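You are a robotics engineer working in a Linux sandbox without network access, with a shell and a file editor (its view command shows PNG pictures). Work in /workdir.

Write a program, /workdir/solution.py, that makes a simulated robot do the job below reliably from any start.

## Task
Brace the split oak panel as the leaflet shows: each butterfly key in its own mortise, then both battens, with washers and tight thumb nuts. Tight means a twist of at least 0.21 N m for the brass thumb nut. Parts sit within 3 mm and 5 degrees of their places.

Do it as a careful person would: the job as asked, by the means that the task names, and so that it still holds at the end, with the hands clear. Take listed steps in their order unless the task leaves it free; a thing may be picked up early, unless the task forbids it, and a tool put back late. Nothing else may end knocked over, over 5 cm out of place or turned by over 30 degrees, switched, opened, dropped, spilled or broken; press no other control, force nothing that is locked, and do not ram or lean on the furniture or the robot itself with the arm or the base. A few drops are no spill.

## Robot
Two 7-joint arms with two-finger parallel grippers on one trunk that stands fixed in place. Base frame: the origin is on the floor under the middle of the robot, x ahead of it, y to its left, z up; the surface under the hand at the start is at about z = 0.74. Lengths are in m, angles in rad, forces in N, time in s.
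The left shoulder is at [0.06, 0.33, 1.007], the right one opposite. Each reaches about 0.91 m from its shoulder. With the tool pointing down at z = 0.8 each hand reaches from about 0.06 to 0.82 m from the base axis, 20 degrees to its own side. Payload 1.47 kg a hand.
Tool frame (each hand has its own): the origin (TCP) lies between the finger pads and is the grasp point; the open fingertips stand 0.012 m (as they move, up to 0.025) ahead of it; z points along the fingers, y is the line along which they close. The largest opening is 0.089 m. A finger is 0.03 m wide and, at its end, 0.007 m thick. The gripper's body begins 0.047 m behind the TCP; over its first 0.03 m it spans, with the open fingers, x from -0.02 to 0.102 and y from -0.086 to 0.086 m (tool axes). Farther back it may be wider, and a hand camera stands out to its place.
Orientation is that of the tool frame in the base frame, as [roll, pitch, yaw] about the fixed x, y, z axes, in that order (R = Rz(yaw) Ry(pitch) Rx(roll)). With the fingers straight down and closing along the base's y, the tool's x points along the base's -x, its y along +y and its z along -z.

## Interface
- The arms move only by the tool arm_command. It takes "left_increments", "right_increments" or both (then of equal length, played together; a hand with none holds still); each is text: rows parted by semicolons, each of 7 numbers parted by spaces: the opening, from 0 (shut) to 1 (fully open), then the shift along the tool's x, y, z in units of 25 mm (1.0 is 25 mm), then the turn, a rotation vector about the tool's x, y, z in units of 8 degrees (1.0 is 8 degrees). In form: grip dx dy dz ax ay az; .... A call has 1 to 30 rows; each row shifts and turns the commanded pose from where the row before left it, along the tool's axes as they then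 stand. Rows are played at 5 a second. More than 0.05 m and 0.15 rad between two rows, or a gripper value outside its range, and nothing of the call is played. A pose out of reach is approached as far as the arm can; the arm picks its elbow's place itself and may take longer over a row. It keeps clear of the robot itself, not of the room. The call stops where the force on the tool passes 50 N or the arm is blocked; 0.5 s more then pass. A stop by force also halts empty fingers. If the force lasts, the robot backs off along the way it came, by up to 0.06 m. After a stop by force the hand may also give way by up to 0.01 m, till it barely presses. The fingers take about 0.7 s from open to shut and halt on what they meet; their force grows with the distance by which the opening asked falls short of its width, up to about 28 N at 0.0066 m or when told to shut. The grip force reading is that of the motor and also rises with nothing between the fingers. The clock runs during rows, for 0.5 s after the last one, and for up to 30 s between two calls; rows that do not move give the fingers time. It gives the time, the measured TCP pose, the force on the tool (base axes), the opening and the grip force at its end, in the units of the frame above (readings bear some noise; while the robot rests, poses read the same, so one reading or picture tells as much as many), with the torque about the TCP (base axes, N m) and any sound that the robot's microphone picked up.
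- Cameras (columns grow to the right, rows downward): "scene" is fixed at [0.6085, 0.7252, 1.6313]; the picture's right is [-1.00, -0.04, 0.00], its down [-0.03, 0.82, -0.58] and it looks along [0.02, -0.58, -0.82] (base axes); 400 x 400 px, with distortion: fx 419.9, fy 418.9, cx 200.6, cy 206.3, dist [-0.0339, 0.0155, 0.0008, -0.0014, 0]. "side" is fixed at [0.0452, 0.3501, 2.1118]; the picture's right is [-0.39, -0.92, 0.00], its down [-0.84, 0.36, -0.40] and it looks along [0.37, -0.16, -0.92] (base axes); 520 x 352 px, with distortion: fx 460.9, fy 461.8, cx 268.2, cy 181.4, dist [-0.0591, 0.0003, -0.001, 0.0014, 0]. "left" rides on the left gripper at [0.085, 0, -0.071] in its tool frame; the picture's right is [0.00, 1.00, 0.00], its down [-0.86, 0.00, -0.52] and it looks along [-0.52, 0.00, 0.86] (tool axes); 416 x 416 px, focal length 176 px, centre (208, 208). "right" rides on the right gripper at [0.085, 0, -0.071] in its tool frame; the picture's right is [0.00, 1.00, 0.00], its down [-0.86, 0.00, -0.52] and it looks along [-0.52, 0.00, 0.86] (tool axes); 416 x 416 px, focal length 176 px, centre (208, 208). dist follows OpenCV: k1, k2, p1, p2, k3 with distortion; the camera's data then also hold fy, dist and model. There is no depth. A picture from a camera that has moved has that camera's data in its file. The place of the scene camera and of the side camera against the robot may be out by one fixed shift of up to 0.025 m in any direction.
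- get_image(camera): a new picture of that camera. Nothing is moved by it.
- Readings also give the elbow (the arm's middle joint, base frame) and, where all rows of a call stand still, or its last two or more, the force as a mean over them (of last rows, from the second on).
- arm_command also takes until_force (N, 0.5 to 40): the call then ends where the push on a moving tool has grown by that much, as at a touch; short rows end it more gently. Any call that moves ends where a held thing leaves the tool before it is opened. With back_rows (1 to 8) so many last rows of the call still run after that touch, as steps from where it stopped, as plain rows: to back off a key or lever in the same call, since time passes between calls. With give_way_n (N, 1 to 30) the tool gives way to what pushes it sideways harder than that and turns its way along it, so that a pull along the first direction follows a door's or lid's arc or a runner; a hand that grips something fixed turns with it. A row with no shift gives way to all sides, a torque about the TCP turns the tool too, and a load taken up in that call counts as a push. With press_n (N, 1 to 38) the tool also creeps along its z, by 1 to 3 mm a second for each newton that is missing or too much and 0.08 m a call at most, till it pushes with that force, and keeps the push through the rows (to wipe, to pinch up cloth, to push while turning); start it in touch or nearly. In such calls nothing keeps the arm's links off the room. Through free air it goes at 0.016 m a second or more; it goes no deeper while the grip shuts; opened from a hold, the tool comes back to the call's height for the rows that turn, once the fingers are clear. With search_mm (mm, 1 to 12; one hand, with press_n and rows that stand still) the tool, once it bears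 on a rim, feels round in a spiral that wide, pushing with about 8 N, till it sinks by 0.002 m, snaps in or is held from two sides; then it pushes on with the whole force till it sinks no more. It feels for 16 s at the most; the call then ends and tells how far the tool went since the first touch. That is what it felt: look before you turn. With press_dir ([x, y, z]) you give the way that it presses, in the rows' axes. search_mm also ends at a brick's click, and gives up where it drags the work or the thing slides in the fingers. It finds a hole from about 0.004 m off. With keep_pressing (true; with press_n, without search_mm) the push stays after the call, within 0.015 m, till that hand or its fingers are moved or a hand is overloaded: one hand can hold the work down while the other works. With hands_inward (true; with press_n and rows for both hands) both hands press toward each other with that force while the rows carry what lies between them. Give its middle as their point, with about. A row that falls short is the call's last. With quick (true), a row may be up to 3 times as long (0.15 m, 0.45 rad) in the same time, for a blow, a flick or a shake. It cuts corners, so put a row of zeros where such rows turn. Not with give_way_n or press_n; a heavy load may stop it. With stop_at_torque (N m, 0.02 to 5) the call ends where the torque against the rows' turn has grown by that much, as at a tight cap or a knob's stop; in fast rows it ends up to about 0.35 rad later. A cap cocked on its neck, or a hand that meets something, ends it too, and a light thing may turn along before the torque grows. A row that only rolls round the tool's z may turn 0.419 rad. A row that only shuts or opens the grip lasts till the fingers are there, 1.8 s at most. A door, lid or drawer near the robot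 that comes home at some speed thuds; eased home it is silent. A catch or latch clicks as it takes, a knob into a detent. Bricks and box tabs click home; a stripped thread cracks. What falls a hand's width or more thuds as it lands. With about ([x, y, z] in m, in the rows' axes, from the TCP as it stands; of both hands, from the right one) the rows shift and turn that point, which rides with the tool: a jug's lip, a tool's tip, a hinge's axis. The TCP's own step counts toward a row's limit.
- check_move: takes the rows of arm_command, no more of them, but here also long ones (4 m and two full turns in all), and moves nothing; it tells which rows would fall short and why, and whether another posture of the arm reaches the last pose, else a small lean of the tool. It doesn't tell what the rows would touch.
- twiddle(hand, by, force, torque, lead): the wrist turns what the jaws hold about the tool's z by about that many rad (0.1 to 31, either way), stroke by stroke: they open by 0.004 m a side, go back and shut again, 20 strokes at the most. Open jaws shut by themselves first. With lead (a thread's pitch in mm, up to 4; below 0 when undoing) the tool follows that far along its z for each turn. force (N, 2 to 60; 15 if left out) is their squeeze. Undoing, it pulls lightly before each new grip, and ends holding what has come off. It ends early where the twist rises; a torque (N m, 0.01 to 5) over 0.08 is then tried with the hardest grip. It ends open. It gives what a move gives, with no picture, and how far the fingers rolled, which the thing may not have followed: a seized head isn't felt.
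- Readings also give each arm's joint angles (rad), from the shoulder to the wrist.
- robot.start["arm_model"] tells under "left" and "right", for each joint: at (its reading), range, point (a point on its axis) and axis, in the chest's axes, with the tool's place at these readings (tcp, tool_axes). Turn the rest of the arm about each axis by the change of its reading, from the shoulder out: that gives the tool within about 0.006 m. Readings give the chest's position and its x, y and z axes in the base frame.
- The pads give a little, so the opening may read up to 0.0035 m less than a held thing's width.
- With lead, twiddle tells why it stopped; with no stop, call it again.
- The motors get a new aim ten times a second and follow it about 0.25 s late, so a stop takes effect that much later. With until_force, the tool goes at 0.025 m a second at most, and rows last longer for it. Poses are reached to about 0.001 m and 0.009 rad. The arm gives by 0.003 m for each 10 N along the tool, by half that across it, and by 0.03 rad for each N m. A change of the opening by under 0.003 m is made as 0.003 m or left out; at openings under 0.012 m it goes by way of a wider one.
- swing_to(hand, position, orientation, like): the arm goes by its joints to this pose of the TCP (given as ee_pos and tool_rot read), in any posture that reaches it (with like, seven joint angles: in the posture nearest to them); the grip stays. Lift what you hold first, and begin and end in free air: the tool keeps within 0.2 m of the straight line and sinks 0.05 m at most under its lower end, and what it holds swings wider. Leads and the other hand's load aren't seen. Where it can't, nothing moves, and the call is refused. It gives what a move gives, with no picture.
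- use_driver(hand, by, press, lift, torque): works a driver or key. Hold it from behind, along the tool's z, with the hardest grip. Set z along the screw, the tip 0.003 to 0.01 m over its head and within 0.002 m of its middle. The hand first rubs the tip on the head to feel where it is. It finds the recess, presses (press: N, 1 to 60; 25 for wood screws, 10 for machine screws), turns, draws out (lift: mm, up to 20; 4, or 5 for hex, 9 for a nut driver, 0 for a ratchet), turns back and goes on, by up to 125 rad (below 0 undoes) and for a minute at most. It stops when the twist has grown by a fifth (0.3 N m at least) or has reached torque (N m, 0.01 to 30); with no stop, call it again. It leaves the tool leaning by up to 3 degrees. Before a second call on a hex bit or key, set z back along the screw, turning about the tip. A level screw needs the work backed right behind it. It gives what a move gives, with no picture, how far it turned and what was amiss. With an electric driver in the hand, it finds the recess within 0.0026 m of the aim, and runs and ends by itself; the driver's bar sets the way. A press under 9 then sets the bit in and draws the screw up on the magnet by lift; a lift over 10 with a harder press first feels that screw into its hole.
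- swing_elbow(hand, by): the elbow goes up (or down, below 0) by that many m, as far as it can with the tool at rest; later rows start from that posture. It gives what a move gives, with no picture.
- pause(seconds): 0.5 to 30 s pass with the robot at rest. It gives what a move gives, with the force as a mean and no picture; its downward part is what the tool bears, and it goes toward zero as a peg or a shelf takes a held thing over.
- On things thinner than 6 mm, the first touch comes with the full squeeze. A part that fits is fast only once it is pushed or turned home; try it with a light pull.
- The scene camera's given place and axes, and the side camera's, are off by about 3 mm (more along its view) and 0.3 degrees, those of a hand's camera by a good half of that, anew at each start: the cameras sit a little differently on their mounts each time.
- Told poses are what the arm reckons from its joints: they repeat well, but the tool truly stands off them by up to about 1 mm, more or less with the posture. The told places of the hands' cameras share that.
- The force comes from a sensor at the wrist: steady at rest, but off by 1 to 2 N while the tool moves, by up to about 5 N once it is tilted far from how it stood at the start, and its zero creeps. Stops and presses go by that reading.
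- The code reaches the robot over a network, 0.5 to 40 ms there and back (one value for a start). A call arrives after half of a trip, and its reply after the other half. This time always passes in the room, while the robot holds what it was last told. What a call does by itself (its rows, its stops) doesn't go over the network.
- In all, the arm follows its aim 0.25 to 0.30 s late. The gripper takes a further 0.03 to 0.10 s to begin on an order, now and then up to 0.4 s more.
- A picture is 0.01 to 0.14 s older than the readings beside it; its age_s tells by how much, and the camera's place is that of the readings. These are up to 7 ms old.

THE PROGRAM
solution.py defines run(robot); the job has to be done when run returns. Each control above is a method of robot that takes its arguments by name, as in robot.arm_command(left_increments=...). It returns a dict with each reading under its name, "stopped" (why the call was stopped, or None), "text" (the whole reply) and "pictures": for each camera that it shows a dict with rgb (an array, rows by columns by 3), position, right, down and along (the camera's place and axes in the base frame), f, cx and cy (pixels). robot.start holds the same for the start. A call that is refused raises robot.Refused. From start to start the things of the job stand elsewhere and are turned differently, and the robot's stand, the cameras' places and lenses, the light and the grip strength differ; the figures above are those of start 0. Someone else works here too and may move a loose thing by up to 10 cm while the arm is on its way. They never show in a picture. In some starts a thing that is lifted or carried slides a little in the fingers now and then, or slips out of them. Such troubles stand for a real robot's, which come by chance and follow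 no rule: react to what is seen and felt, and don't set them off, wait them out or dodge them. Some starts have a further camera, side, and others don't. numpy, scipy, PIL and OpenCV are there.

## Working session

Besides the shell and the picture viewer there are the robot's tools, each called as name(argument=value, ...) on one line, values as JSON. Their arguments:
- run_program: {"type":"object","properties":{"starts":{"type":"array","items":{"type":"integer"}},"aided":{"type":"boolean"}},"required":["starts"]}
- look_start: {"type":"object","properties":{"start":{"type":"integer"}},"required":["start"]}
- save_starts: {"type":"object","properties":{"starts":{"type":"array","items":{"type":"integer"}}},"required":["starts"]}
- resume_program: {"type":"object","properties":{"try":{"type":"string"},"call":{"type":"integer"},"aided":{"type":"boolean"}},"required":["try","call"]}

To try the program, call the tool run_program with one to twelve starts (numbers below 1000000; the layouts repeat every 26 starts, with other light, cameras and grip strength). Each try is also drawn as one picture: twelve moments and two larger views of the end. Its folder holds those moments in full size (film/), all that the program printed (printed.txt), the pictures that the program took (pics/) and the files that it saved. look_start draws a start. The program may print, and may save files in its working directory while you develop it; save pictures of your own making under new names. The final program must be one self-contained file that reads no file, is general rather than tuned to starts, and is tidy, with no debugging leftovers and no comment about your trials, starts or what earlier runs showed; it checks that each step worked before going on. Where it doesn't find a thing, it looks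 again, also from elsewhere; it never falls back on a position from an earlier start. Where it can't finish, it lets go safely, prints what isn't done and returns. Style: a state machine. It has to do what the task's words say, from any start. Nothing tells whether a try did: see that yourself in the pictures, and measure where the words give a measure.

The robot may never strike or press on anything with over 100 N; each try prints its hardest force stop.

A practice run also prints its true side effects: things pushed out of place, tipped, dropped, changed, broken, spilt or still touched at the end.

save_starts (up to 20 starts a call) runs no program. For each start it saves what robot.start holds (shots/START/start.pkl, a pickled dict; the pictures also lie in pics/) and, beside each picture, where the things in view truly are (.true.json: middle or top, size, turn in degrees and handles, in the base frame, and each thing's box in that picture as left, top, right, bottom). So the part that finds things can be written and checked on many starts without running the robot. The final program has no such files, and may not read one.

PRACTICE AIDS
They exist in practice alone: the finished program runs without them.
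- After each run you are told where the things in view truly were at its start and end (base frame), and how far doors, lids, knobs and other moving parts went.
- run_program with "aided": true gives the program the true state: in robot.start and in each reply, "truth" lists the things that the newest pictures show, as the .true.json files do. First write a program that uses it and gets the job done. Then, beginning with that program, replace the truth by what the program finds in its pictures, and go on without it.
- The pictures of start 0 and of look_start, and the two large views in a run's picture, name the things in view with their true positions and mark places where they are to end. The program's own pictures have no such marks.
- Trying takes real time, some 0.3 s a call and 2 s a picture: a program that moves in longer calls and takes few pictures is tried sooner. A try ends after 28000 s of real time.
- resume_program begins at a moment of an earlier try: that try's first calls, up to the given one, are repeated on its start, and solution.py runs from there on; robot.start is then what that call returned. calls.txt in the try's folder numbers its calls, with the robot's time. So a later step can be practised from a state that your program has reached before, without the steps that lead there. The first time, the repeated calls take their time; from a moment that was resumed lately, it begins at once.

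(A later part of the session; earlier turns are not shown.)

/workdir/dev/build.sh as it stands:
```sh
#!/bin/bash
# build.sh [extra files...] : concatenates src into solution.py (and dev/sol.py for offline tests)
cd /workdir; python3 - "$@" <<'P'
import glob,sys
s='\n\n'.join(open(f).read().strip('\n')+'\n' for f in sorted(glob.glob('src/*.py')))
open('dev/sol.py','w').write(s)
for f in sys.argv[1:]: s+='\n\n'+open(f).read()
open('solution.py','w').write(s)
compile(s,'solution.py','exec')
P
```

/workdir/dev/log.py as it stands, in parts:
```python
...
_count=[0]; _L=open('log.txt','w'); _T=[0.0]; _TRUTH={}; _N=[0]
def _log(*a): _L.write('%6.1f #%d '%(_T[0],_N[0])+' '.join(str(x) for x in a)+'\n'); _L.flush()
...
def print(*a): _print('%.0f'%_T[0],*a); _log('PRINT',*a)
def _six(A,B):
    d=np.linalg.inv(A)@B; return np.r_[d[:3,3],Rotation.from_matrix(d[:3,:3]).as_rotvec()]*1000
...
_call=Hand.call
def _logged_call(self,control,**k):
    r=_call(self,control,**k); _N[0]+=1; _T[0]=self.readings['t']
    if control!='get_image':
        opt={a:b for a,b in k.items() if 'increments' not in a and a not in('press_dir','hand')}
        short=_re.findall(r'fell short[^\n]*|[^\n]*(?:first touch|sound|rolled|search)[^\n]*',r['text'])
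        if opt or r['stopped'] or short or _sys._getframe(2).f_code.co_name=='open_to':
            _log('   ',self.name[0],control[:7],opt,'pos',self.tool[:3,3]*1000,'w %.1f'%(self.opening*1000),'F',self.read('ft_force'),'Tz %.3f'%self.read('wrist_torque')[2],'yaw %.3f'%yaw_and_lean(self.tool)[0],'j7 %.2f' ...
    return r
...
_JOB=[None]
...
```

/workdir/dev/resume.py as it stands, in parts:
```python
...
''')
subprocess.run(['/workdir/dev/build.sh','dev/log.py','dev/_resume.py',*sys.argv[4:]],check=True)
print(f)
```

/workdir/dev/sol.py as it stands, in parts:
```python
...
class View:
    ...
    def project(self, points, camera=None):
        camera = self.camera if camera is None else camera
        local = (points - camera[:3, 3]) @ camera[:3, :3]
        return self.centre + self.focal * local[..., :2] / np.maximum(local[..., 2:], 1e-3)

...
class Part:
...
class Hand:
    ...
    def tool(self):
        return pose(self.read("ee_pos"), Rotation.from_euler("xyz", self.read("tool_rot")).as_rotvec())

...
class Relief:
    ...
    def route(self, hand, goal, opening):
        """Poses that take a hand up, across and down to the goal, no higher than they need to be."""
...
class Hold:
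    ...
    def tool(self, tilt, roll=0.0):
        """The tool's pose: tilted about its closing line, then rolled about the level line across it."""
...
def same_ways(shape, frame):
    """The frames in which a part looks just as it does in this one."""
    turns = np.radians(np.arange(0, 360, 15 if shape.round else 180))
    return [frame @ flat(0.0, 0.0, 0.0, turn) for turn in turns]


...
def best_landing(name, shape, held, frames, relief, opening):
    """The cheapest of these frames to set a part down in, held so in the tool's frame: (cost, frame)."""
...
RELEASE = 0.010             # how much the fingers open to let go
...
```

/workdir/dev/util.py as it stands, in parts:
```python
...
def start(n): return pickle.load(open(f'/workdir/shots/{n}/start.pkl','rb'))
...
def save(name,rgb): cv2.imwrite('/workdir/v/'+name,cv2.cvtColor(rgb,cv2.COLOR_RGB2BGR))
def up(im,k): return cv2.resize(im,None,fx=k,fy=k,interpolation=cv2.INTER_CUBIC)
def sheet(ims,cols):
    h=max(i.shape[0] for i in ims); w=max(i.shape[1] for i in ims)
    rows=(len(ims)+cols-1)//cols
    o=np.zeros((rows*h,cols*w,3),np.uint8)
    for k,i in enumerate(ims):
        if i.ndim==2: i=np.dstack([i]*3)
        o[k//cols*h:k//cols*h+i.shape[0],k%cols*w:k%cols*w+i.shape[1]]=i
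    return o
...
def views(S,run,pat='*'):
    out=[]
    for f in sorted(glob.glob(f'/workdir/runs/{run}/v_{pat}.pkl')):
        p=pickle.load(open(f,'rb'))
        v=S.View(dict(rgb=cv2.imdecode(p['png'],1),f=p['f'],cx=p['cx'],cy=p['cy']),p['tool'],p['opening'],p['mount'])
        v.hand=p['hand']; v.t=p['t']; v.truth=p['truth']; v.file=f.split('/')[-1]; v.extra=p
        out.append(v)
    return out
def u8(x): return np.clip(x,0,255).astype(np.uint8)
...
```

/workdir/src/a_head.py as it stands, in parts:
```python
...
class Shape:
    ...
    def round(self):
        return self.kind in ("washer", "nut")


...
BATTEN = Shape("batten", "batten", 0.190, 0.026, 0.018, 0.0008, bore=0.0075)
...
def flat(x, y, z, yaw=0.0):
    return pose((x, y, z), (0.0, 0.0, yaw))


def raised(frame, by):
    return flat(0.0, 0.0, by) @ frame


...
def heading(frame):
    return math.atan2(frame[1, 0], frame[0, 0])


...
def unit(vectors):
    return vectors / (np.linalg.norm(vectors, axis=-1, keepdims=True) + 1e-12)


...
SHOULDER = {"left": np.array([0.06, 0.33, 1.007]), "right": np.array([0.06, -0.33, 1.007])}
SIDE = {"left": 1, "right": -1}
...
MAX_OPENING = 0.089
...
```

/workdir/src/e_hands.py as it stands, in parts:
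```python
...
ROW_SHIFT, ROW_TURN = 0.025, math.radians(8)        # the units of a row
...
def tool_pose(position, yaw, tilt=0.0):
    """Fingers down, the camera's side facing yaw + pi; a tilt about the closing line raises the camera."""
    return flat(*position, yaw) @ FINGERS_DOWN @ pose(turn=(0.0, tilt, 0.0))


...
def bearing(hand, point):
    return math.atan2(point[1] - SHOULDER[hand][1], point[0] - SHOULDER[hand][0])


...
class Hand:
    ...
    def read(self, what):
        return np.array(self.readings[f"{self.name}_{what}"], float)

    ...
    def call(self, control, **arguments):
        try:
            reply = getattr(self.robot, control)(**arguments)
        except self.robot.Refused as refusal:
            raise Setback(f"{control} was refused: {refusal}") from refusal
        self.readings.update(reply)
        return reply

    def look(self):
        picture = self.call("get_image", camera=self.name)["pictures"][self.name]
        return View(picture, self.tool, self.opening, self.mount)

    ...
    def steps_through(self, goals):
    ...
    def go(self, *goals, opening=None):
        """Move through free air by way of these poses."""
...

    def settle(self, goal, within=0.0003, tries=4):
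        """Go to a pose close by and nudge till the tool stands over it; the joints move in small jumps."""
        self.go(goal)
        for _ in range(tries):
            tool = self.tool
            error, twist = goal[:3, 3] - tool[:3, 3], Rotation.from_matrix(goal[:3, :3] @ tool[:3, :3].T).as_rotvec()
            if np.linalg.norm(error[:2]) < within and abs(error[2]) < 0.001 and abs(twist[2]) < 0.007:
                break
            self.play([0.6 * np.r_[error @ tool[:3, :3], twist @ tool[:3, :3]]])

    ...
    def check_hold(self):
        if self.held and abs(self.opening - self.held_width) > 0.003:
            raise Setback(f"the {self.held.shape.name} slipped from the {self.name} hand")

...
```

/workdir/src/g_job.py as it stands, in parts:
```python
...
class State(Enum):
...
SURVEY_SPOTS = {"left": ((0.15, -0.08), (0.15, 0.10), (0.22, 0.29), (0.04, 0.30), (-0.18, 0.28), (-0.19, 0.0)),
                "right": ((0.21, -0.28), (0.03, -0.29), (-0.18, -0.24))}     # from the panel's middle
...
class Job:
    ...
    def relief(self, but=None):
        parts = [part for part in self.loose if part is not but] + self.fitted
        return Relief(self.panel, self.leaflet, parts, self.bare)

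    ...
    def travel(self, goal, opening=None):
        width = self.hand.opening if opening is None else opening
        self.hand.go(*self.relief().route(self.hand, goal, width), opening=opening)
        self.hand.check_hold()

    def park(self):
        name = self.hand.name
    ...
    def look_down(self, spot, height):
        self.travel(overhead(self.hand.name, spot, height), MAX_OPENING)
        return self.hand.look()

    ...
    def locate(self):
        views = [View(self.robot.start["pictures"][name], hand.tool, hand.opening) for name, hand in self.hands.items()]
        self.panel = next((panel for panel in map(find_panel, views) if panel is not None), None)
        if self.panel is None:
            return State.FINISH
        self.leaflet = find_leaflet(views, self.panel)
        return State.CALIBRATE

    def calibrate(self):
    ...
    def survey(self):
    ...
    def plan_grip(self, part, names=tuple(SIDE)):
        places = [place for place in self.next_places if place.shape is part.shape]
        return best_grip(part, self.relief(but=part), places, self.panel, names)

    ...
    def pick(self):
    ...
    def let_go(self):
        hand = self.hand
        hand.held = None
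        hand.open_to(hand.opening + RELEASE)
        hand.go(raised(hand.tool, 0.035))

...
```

```bash
cd /workdir && python3 dev/t_hold3.py 015_start3 015_start10 015_start11 015_start14 2>&1 | cut -c1-200 | head -90; cat dev/t_hold3.py
```

```text
v_019_r extra  truth [ 0.5  0.3 -0.4] | [-0.1  1.8 -0.1] 0.88 | [-0.1  2.1 -0.1] 0.79 | [-0.1  2.  -0.1] 0.84 [14.9 -4.6  4.4]
v_025_l medium truth [ 0.5 -0.2  0.1] | [-0.   0.2 -0.3] 0.89 | [-0.  -0.3 -0.2] 0.83 | [-0.  -0.2 -0.4] 0.76 [-1.7  2.4 -2.9]
v_031_l large  truth [ 0.5 -0.2 -0.1] | [-0.  -0.4 -0.3] 0.62 | [-0.1 -0.8 -0.2] 0.62 | [-0.  -0.6 -0.3] 0.63 [ 5.9  0.4 -0.6]
v_039_l small  truth [-0.3  0.1 -0.1] | [ 0.1 -0.4 -0. ] 0.67 | [-0.1  0.6 -0.1] 0.79 | [-0.1 -0.1 -0.4] 0.83 [-16.   -0.2   0.4]
v_045_r batten truth [-0.   0.2 -0.3] | [ 0.6 -0.   1.8] 0.89 | [ 0.6 -0.   1.9] 0.93 | [ 0.5 -0.   2.2] 0.92 [-0.  -6.2  1.5]
v_051_l batten truth [ 1.  -0.1  0.3] | [1.1 0.1 0.9] 0.81 | [1.1 0.1 1.2] 0.80 | [1.  0.1 1.5] 0.80 [-0.2 -8.   0.7]
v_057_l washer truth [0.5 0.2 0.3] | [-0.1 -0.1 -0.1] 0.77 | [-0.  -0.1  0. ] 0.91 | [-0.1 -0.1 -0.1] 0.81 [ 0.6 -6.4  0. ]
v_063_l washer truth [ 0.6 -0.1 -0.1] | [ 0.4 -0.2 -0. ] 0.78 | [ 0.5 -0.2 -0. ] 0.62 | [ 0.3 -0.2 -0. ] 0.70 [1.1 0.5 0. ]
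v_069_r washer truth [ 0.7  0.6 -0.2] | [-0.3 -0.3  0.2] 0.72 | [-0.3  0.1  0.1] 0.75 | [-0.1 -0.1  0.3] 0.69 [-0.2  4.3  0. ]
v_077_l washer truth [-0.  -0.4 -0.3] | [-0.8 -0.2 -0.1] 0.62 | [-0.5 -0.4 -0.2] 0.66 | [-0.8 -0.4 -0.3] 0.58 [ 3.  -5.4 -0. ]
v_095_l thumb  truth [ 0.1 -0.1  0.1] | [ 2.6  0.7 -0.2] 0.52 | [ 2.5  0.8 -0.1] 0.50 | [ 2.6  0.7 -0.2] 0.51 [ 0.4 -1.9 -0. ]
v_100_l thumb  truth [ 0.5 -0.5 -0.2] | [-0.3  0.  -0.5] 0.73 | [-0.2 -0.1 -0.4] 0.78 | [-0.4  0.3 -0.8] 0.78 [-6.2 -1.7  0. ]
v_106_l thumb  truth [-0.2  0.5  0.5] | [ 1.9 -0.6 -0.3] 0.59 | [ 1.9 -0.6 -0.3] 0.59 | [ 1.8 -0.6 -0.4] 0.59 [-0.4 -0.8 -0. ]
v_119_l thumb  truth [ 0.2 -0.6 -0.1] | [-0.1 -0.1 -0.4] 0.78 | [-0.1 -0.  -0.3] 0.82 | [-0.1  0.2 -0.7] 0.80 [-6.5 -0.8  0. ]
v_139_r thumb  truth [  0.8  -1.  -36.2] | [ 1.   0.5 -0.1] 0.36 | [ 1.2  0.9 -0.1] 0.34 | [ 1.1  1.  -0.1] 0.35 [ 1.  -2.1 -0. ]
v_144_r thumb  truth [  0.2  -1.1 -35.9] | [ 0.9  1.3 -0.1] 0.39 | [0.2 0.2 0.2] 0.43 | [0.6 0.6 0.1] 0.33 [-1.1  1.3 -0. ]
v_149_r thumb  truth [  0.8  -1.4 -36. ] | [ 0.9  0.9 -0.1] 0.34 | [ 0.8  0.8 -0.1] 0.39 | [ 1.   1.  -0.1] 0.32 [ 2.9 -0.7  0. ]
v_019_l large  truth [ 0.4 -0.6 -0.1] | [ 0.   0.2 -0.6] 1.00 | [ 0.   0.1 -0.5] 0.95 | [ 0.   0.4 -0.8] 0.99 [18.8  1.5 -1.5]
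v_025_l medium truth [ 0.2 -0.4  0.4] | [ 0.1  0.3 -0.2] 1.00 | [0. 0. 0.] 0.92 | [ 0.1  0.2 -0.2] 0.96 [14.6 -0.1  0.6]
v_031_l extra  truth [ 0.   0.3 -5.6] | [ 0.  -3.7 -0.5] 0.60 | [ 0.  -3.3 -0.4] 0.62 | [ 0.  -3.1 -0.5] 0.60 [52.7  0.5 -0.5]
v_050_l small  truth [-0.3  0.3 -0.1] | [ 0.   0.6 -0.1] 1.00 | [-0.   0.6 -0.1] 1.00 | [-0.   0.7 -0.1] 1.00 [26.1 -0.5  0.5]
v_056_l batten truth [-0.7 -0.5  0.7] | [-0.4  0.1  0.6] 0.96 | [-0.4  0.   0.9] 0.96 | [-0.4  0.1  0.9] 0.96 [-0.2  1.7  2.2]
v_062_l batten truth [-0.1 -0.1 -0.1] | [-0.4  0.2  0.4] 0.95 | [0.1 0.1 0.8] 0.88 | [0.  0.1 0.8] 0.88 [ -0.2 -10.8   1.5]
v_068_l washer truth [ 0.5  0.7 -0.6] | [ 0.8  0.5 -0.2] 0.67 | [ 0.8  0.5 -0.2] 0.76 | [ 0.7  0.5 -0.2] 0.71 [ 2.2 -2.2  0. ]
v_074_l washer truth [0.1 0.6 0.1] | [-0.1  0.1 -0.3] 0.74 | [-0.   0.1 -0.3] 0.74 | [-0.1  0.3 -0.5] 0.74 [ 2.1 -0.9  0. ]
v_080_l washer truth [-0.6  0.4 -0.1] | [-0.1  0.4 -0.4] 0.74 | [-0.1  0.4 -0.5] 0.75 | [-0.1  0.2 -0.7] 0.78 [ 3.8 -0.2  0. ]
v_086_l washer truth [0.1 0.2 0.2] | [0.1 0.1 0. ] 0.73 | [0.1 0.1 0.1] 0.75 | [0.1 0.1 0.1] 0.74 [ 0.6  1.3 -0. ]
v_104_l thumb  truth [0.7 0.6 0.4] | [ 2.7  0.6 -0.2] 0.35 | [ 2.9  0.9 -0.2] 0.43 | [ 2.9  0.7 -0.2] 0.40 [ 0.1 -1.5  0. ]
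v_109_l thumb  truth [-0.1  0.4  0.4] | [ 1.8 -1.1 -0.1] 0.39 | [ 2.  -1.3 -0.1] 0.41 | [ 2.  -1.3 -0.2] 0.34 [-1.  -1.6 -0. ]
v_114_l thumb  truth [0.4 0.1 0.2] | [ 1.7 -1.1 -0.1] 0.36 | [ 2.1 -1.1 -0.1] 0.41 | [ 2.1 -1.1 -0.2] 0.38 [-0.1 -2.   0. ]
v_119_l thumb  truth [-0.2  0.8 -0.2] | [ 1.4 -1.  -0.1] 0.39 | [ 1.6 -1.1 -0.1] 0.39 | [ 1.6 -1.1 -0.1] 0.41 [-1.1 -1.5 -0. ]
v_124_l thumb  truth [0.4 0.3 0.4] | [ 1.8 -1.1 -0.1] 0.36 | [ 1.9 -1.2 -0.1] 0.39 | [ 1.9 -1.2 -0.2] 0.35 [-1.5 -2.3 -0. ]
v_019_r extra  truth [-0.7 -0.4  0.1] | [-0.1  0.8 -0.9] 0.96 | [-0.2 -1.   0.1] 0.96 | [-0.3  1.  -1.3] 0.98 [21.3  0.7 -2.2]
v_031_l extra  truth [ 0.3  0.5 -0.1] | [ 0.   1.6 -0.9] 1.00 | [-0.1  0.7 -0.2] 1.00 | [-0.1  2.2 -1.4] 0.99 [22.2 -1.6  1.2]
v_037_l medium truth [ 0.  -0.7 -0.1] | [ 0.1 -0.2 -0.1] 0.97 | [ 0.  -0.3 -0. ] 0.92 | [ 0.1 -0.5 -0.3] 0.96 [-11.1   1.7   1.5]
v_043_l large  truth [ 0.1  1.4 -3.3] | [ 0.  -0.3 -0.4] 0.76 | [-0.1 -2.5 -0.2] 0.74 | [-0.1 -1.3 -0.6] 0.73 [15.2 -0.6  0.2]
import sys; sys.path.insert(0,'dev')
import sol as S, numpy as np, cv2
from util import *
np.set_printoptions(precision=1,suppress=True,linewidth=200)
shapes={s.name:s for s in (*S.KEYS,S.BATTEN,S.WASHER,S.NUT)}
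def six(A,B):
    d=np.linalg.inv(A)@B; return np.r_[d[:3,3],S.Rotation.from_matrix(d[:3,:3]).as_rotvec()]*1000
for run in sys.argv[1:]:
  vs=views(S,run,'*_fit')
  for a,b in zip(vs[::2],vs[1::2]):
    name,fr=a.extra['held']; sh=shapes[name]
    tr=[]
    for v in (a,b):
        W=v.tool@fr
        T=min([(np.linalg.norm(f[:3,3]-W[:3,3]),i,f) for i,(s,f) in enumerate(tparts(S,v.truth))])[2]
        tr.append((np.linalg.inv(W)@T)[:3,3]*1000)
    sp=(0.0003,0.002,0.0005,0.02,0.004,0.004) if sh.kind=='key' else (0.002,0.0003,0.0005,0.004,0.02,0.004) if sh.kind=='batten' else (0.002,0.002,0.0005,0.01,0.01,0.01)
    r=[S.fit_pose(w,S.part_edges(sh),fr,sp,(5,3,2),in_hand=True) for w in ([a],[b],[a,b])]
    print(a.file[:7],name[:6],'truth',np.mean(tr,0),*['| %s %.2f'%(six(fr,x.frame)[:3],x.match) for x in r],six(fr,r[2].frame)[3:])
```

```bash
cd /workdir && cat > dev/t_x.py <<'E'
import sys; sys.path.insert(0,'dev')
import sol as S, numpy as np, cv2
from util import *
ims=[]
for run,pats in (('015_start3',['095','100','106','119']),('015_start10',['103','104','109','102'])):
    for p in pats:
        v=views(S,run,p+'_*')[0]
        e=v.extra
        c=(v.tool@e['held'][1])[:3,3] if e['held'] else e['part'][1][:3,3]
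        x,y=v.project(c+[0,0,.008]).astype(int)
        ims.append(up(u8(v.rgb[max(y-40,0):y+40,max(x-40,0):x+40]),4)); print(v.file)
save('a.png',sheet(ims,4))
E
python3 dev/t_x.py
```

```text
v_095_l_fit.pkl
v_100_l_fit.pkl
v_106_l_fit.pkl
v_119_l_fit.pkl
v_103_l_pick.pkl
v_104_l_fit.pkl
v_109_l_fit.pkl
v_102_l_pickD.pkl
```

View /workdir/v/a.png

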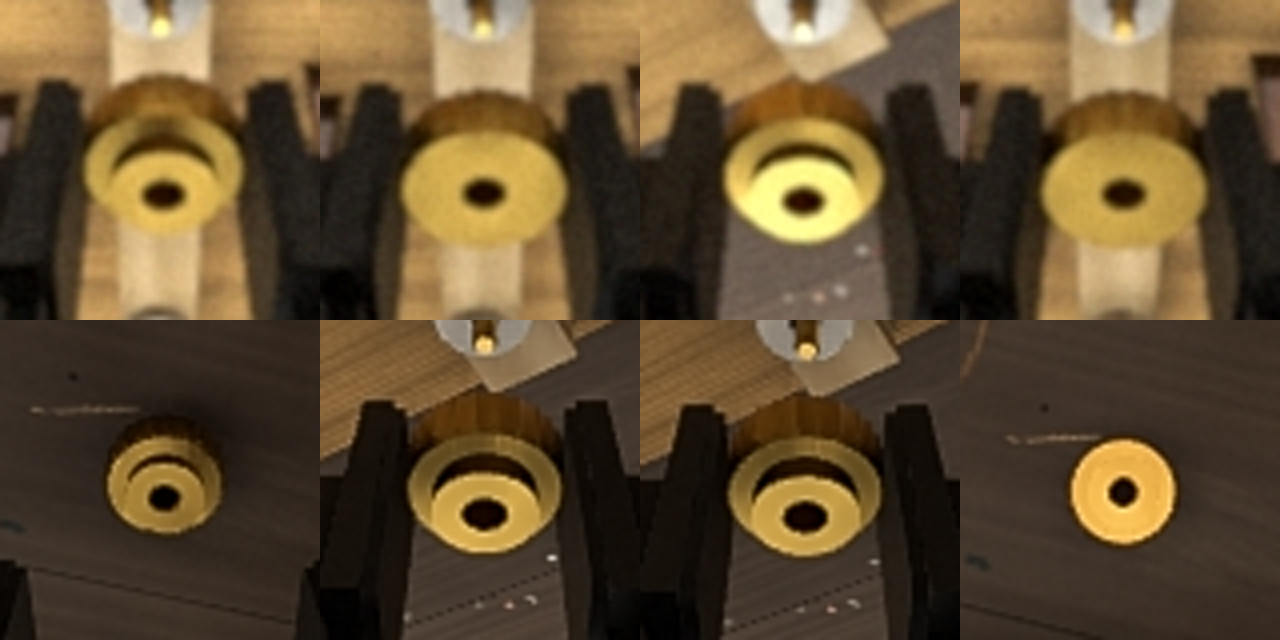

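```bash
cd /workdir && python3 - <<'E'
import re
p='src/e_hands.py'; s=open(p).read()
s=s.replace('''    def settle(self, goal''','''    def raise_elbow(self):
        """The elbow drifts sideways as the arm works, and would in the end wind the shoulder up to its stops."""
        _, lift, swivel, *_ = self.read("joint angles")
        if abs(math.sin(lift) * math.sin(swivel)) > 0.2:
            self.call("swing_elbow", hand=self.name, by=0.2)

    def settle(self, goal''')
open(p,'w').write(s)
p='src/g_job.py'; s=open(p).read()
s=s.replace('''        self.hand.check_hold()

    def park''','''        self.hand.raise_elbow()
        self.hand.check_hold()

    def park''')
open(p,'w').write(s)
p='dev/log.py'; s=open(p).read()
s=s.replace('''    r=_call(self,control,**k); _N[0]+=1; _T[0]=self.readings['t']
''','''    j0=self.read('joint angles'); p0=self.tool
    r=_call(self,control,**k); _N[0]+=1; _T[0]=self.readings['t']
    if control.startswith('swing'): _log('    SWING',self.name[0],control,np.round(j0,2).tolist(),'->',np.round(self.read('joint angles'),2).tolist(),'tool moved',_six(p0,self.tool),r['stopped']); return r
''')
open(p,'w').write(s)
E
cat > dev/x_drop.py <<'E'
import random as _random
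def _drop_on_way(J,goal,rng):
    h=J.hand; steps=h.steps_through(J.relief().route(h,goal,h.opening))
    k=max(1,round(len(steps)*(rng.uniform(0.55,0.97) if rng.random()<0.8 else rng.uniform(0.2,0.6))))
    k=min(k,len(steps)-1); w=(h.held_width+0.004)/MAX_OPENING
    rows=[[0 if i<k else w,*np.divide(s[:3],ROW_SHIFT),*np.divide(s[3:],ROW_TURN)] for i,s in enumerate(steps[:k+3])]
    for f in range(0,len(rows),30):
        h.call('arm_command',**{h.name+'_increments':';'.join(' '.join('%.5f'%v for v in r) for r in rows[f:f+30])})
    h.grip=w
def run(robot):
    J=Job(robot); _JOB[0]=J
    seed=int(abs(sum(robot.start['left_ee_pos']))*1e4); rng=_random.Random(seed); mode=seed%2
    J.locate(); J.calibrate(); J.survey()
    if mode:
        state=State.CHOOSE
        while not all(p.done for p in J.steps[1]):
            try: state=getattr(J,state.name.lower())()
            except Setback as e:
                print(e); J.setbacks+=1; state=State.RECOVER
                if J.setbacks>3: return
    todo=[p for p in J.loose if p.shape.round==bool(mode)]; rng.shuffle(todo); n=0
    for part in todo:
        try:
            places=[p for p in J.places if p.shape is part.shape]
            J.part=part; J.grip=J.plan_grip(part)
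            if not J.grip: continue
            keep=Job.next_places; Job.next_places=property(lambda s:places)
            J.grip=J.plan_grip(part); st=J.pick(); Job.next_places=keep
            h=J.hand
            if not h.held: continue
            place=J.place or rng.choice(places)
            _,frame=best_landing(h.name,place.shape,h.held.frame,same_ways(place.shape,J.panel@place.seat),J.relief(),h.held_width+RELEASE)
            if frame is None: frame=flat(*(J.panel@place.seat)[:3,3],heading(h.tool@h.held.frame))
            goal=raised(frame@np.linalg.inv(h.held.frame),place.entry+0.035)
            old=[t['centre'] for t in robot.start['truth']]
            _drop_on_way(J,goal,rng)
            at=(h.tool@h.held.frame)[:3,3]; h.held=None
            h.go(raised(h.tool,0.02))
            first=_count[0]
            J.look_down(at[:2],0.26)
            kind=part.shape.name.split()[-1]; size=part.shape.name.split()[0][0] if kind=='key' else ''
            T=[t for t in h.readings['truth'] if t['name'].split()[-1]==kind and t['name'].startswith(size) and all(np.linalg.norm(np.array(t['centre'][:2])-q.position)>0.006 for q in J.loose if q.shape is part.shape)]
            if not T: print('lost',part.shape.name,at); continue
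            t=min(T,key=lambda t:np.linalg.norm(t['centre'][:2]-at[:2])); c=np.array(t['centre'])
            print('DROP',part.shape.name,np.round(at,3).tolist(),t['centre'],t['yaw'],t.get('tilt'))
            others=[(q.shape.name,q.frame) for q in J.loose]
            J.loose.append(Part(part.shape,flat(c[0],c[1],c[2]-part.shape.height/2,math.radians(t['yaw']+90))))
            aim=c[:2]+[rng.gauss(0,.006),rng.gauss(0,.006)]
            away=aim-SHOULDER[h.name][:2]; spot=SHOULDER[h.name][:2]+unit(away)*min(np.linalg.norm(away),0.60)
            for turn in (-2.2,-0.75,0.75,2.2):
                J.travel(tool_pose((*spot,0.85+0.05*(part.shape is BATTEN)),bearing(h.name,spot)+math.pi+turn),MAX_OPENING); h.look()
            J.look_down(aim,0.19)
            spots=sorted(((np.linalg.norm(J.panel[:2,3]+s-at[:2]),nm,s) for nm in SIDE for s in SURVEY_SPOTS[nm] if nm==h.name))[:2]
            for _,nm,s in spots: J.look_down(J.panel[:2,3]+s,0.26)
            _pickle.dump(dict(shape=part.shape.name,at=at,truth=t,first=first,others=others,done=[p.done for p in J.places],panel=J.panel,aim=aim),open('d_%d.pkl'%n,'wb')); n+=1
        except Setback as e:
            print('setback',e)
            try: J.let_go()
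            except Setback: pass
E
dev/build.sh dev/log.py dev/x_drop.py && python3 - <<'E'
import sys; sys.path.insert(0,'/workdir/dev')
from util import *
print([(n,int(abs(sum(start(n)['left_ee_pos']))*1e4)%2) for n in range(26)])
E
```

```text
[(0, 1), (1, 1), (2, 1), (3, 0), (4, 1), (5, 1), (6, 0), (7, 1), (8, 0), (9, 1), (10, 0), (11, 0), (12, 0), (13, 1), (14, 1), (15, 0), (16, 0), (17, 1), (18, 1), (19, 0), (20, 1), (21, 0), (22, 0), (23, 1), (24, 1), (25, 1)]
```

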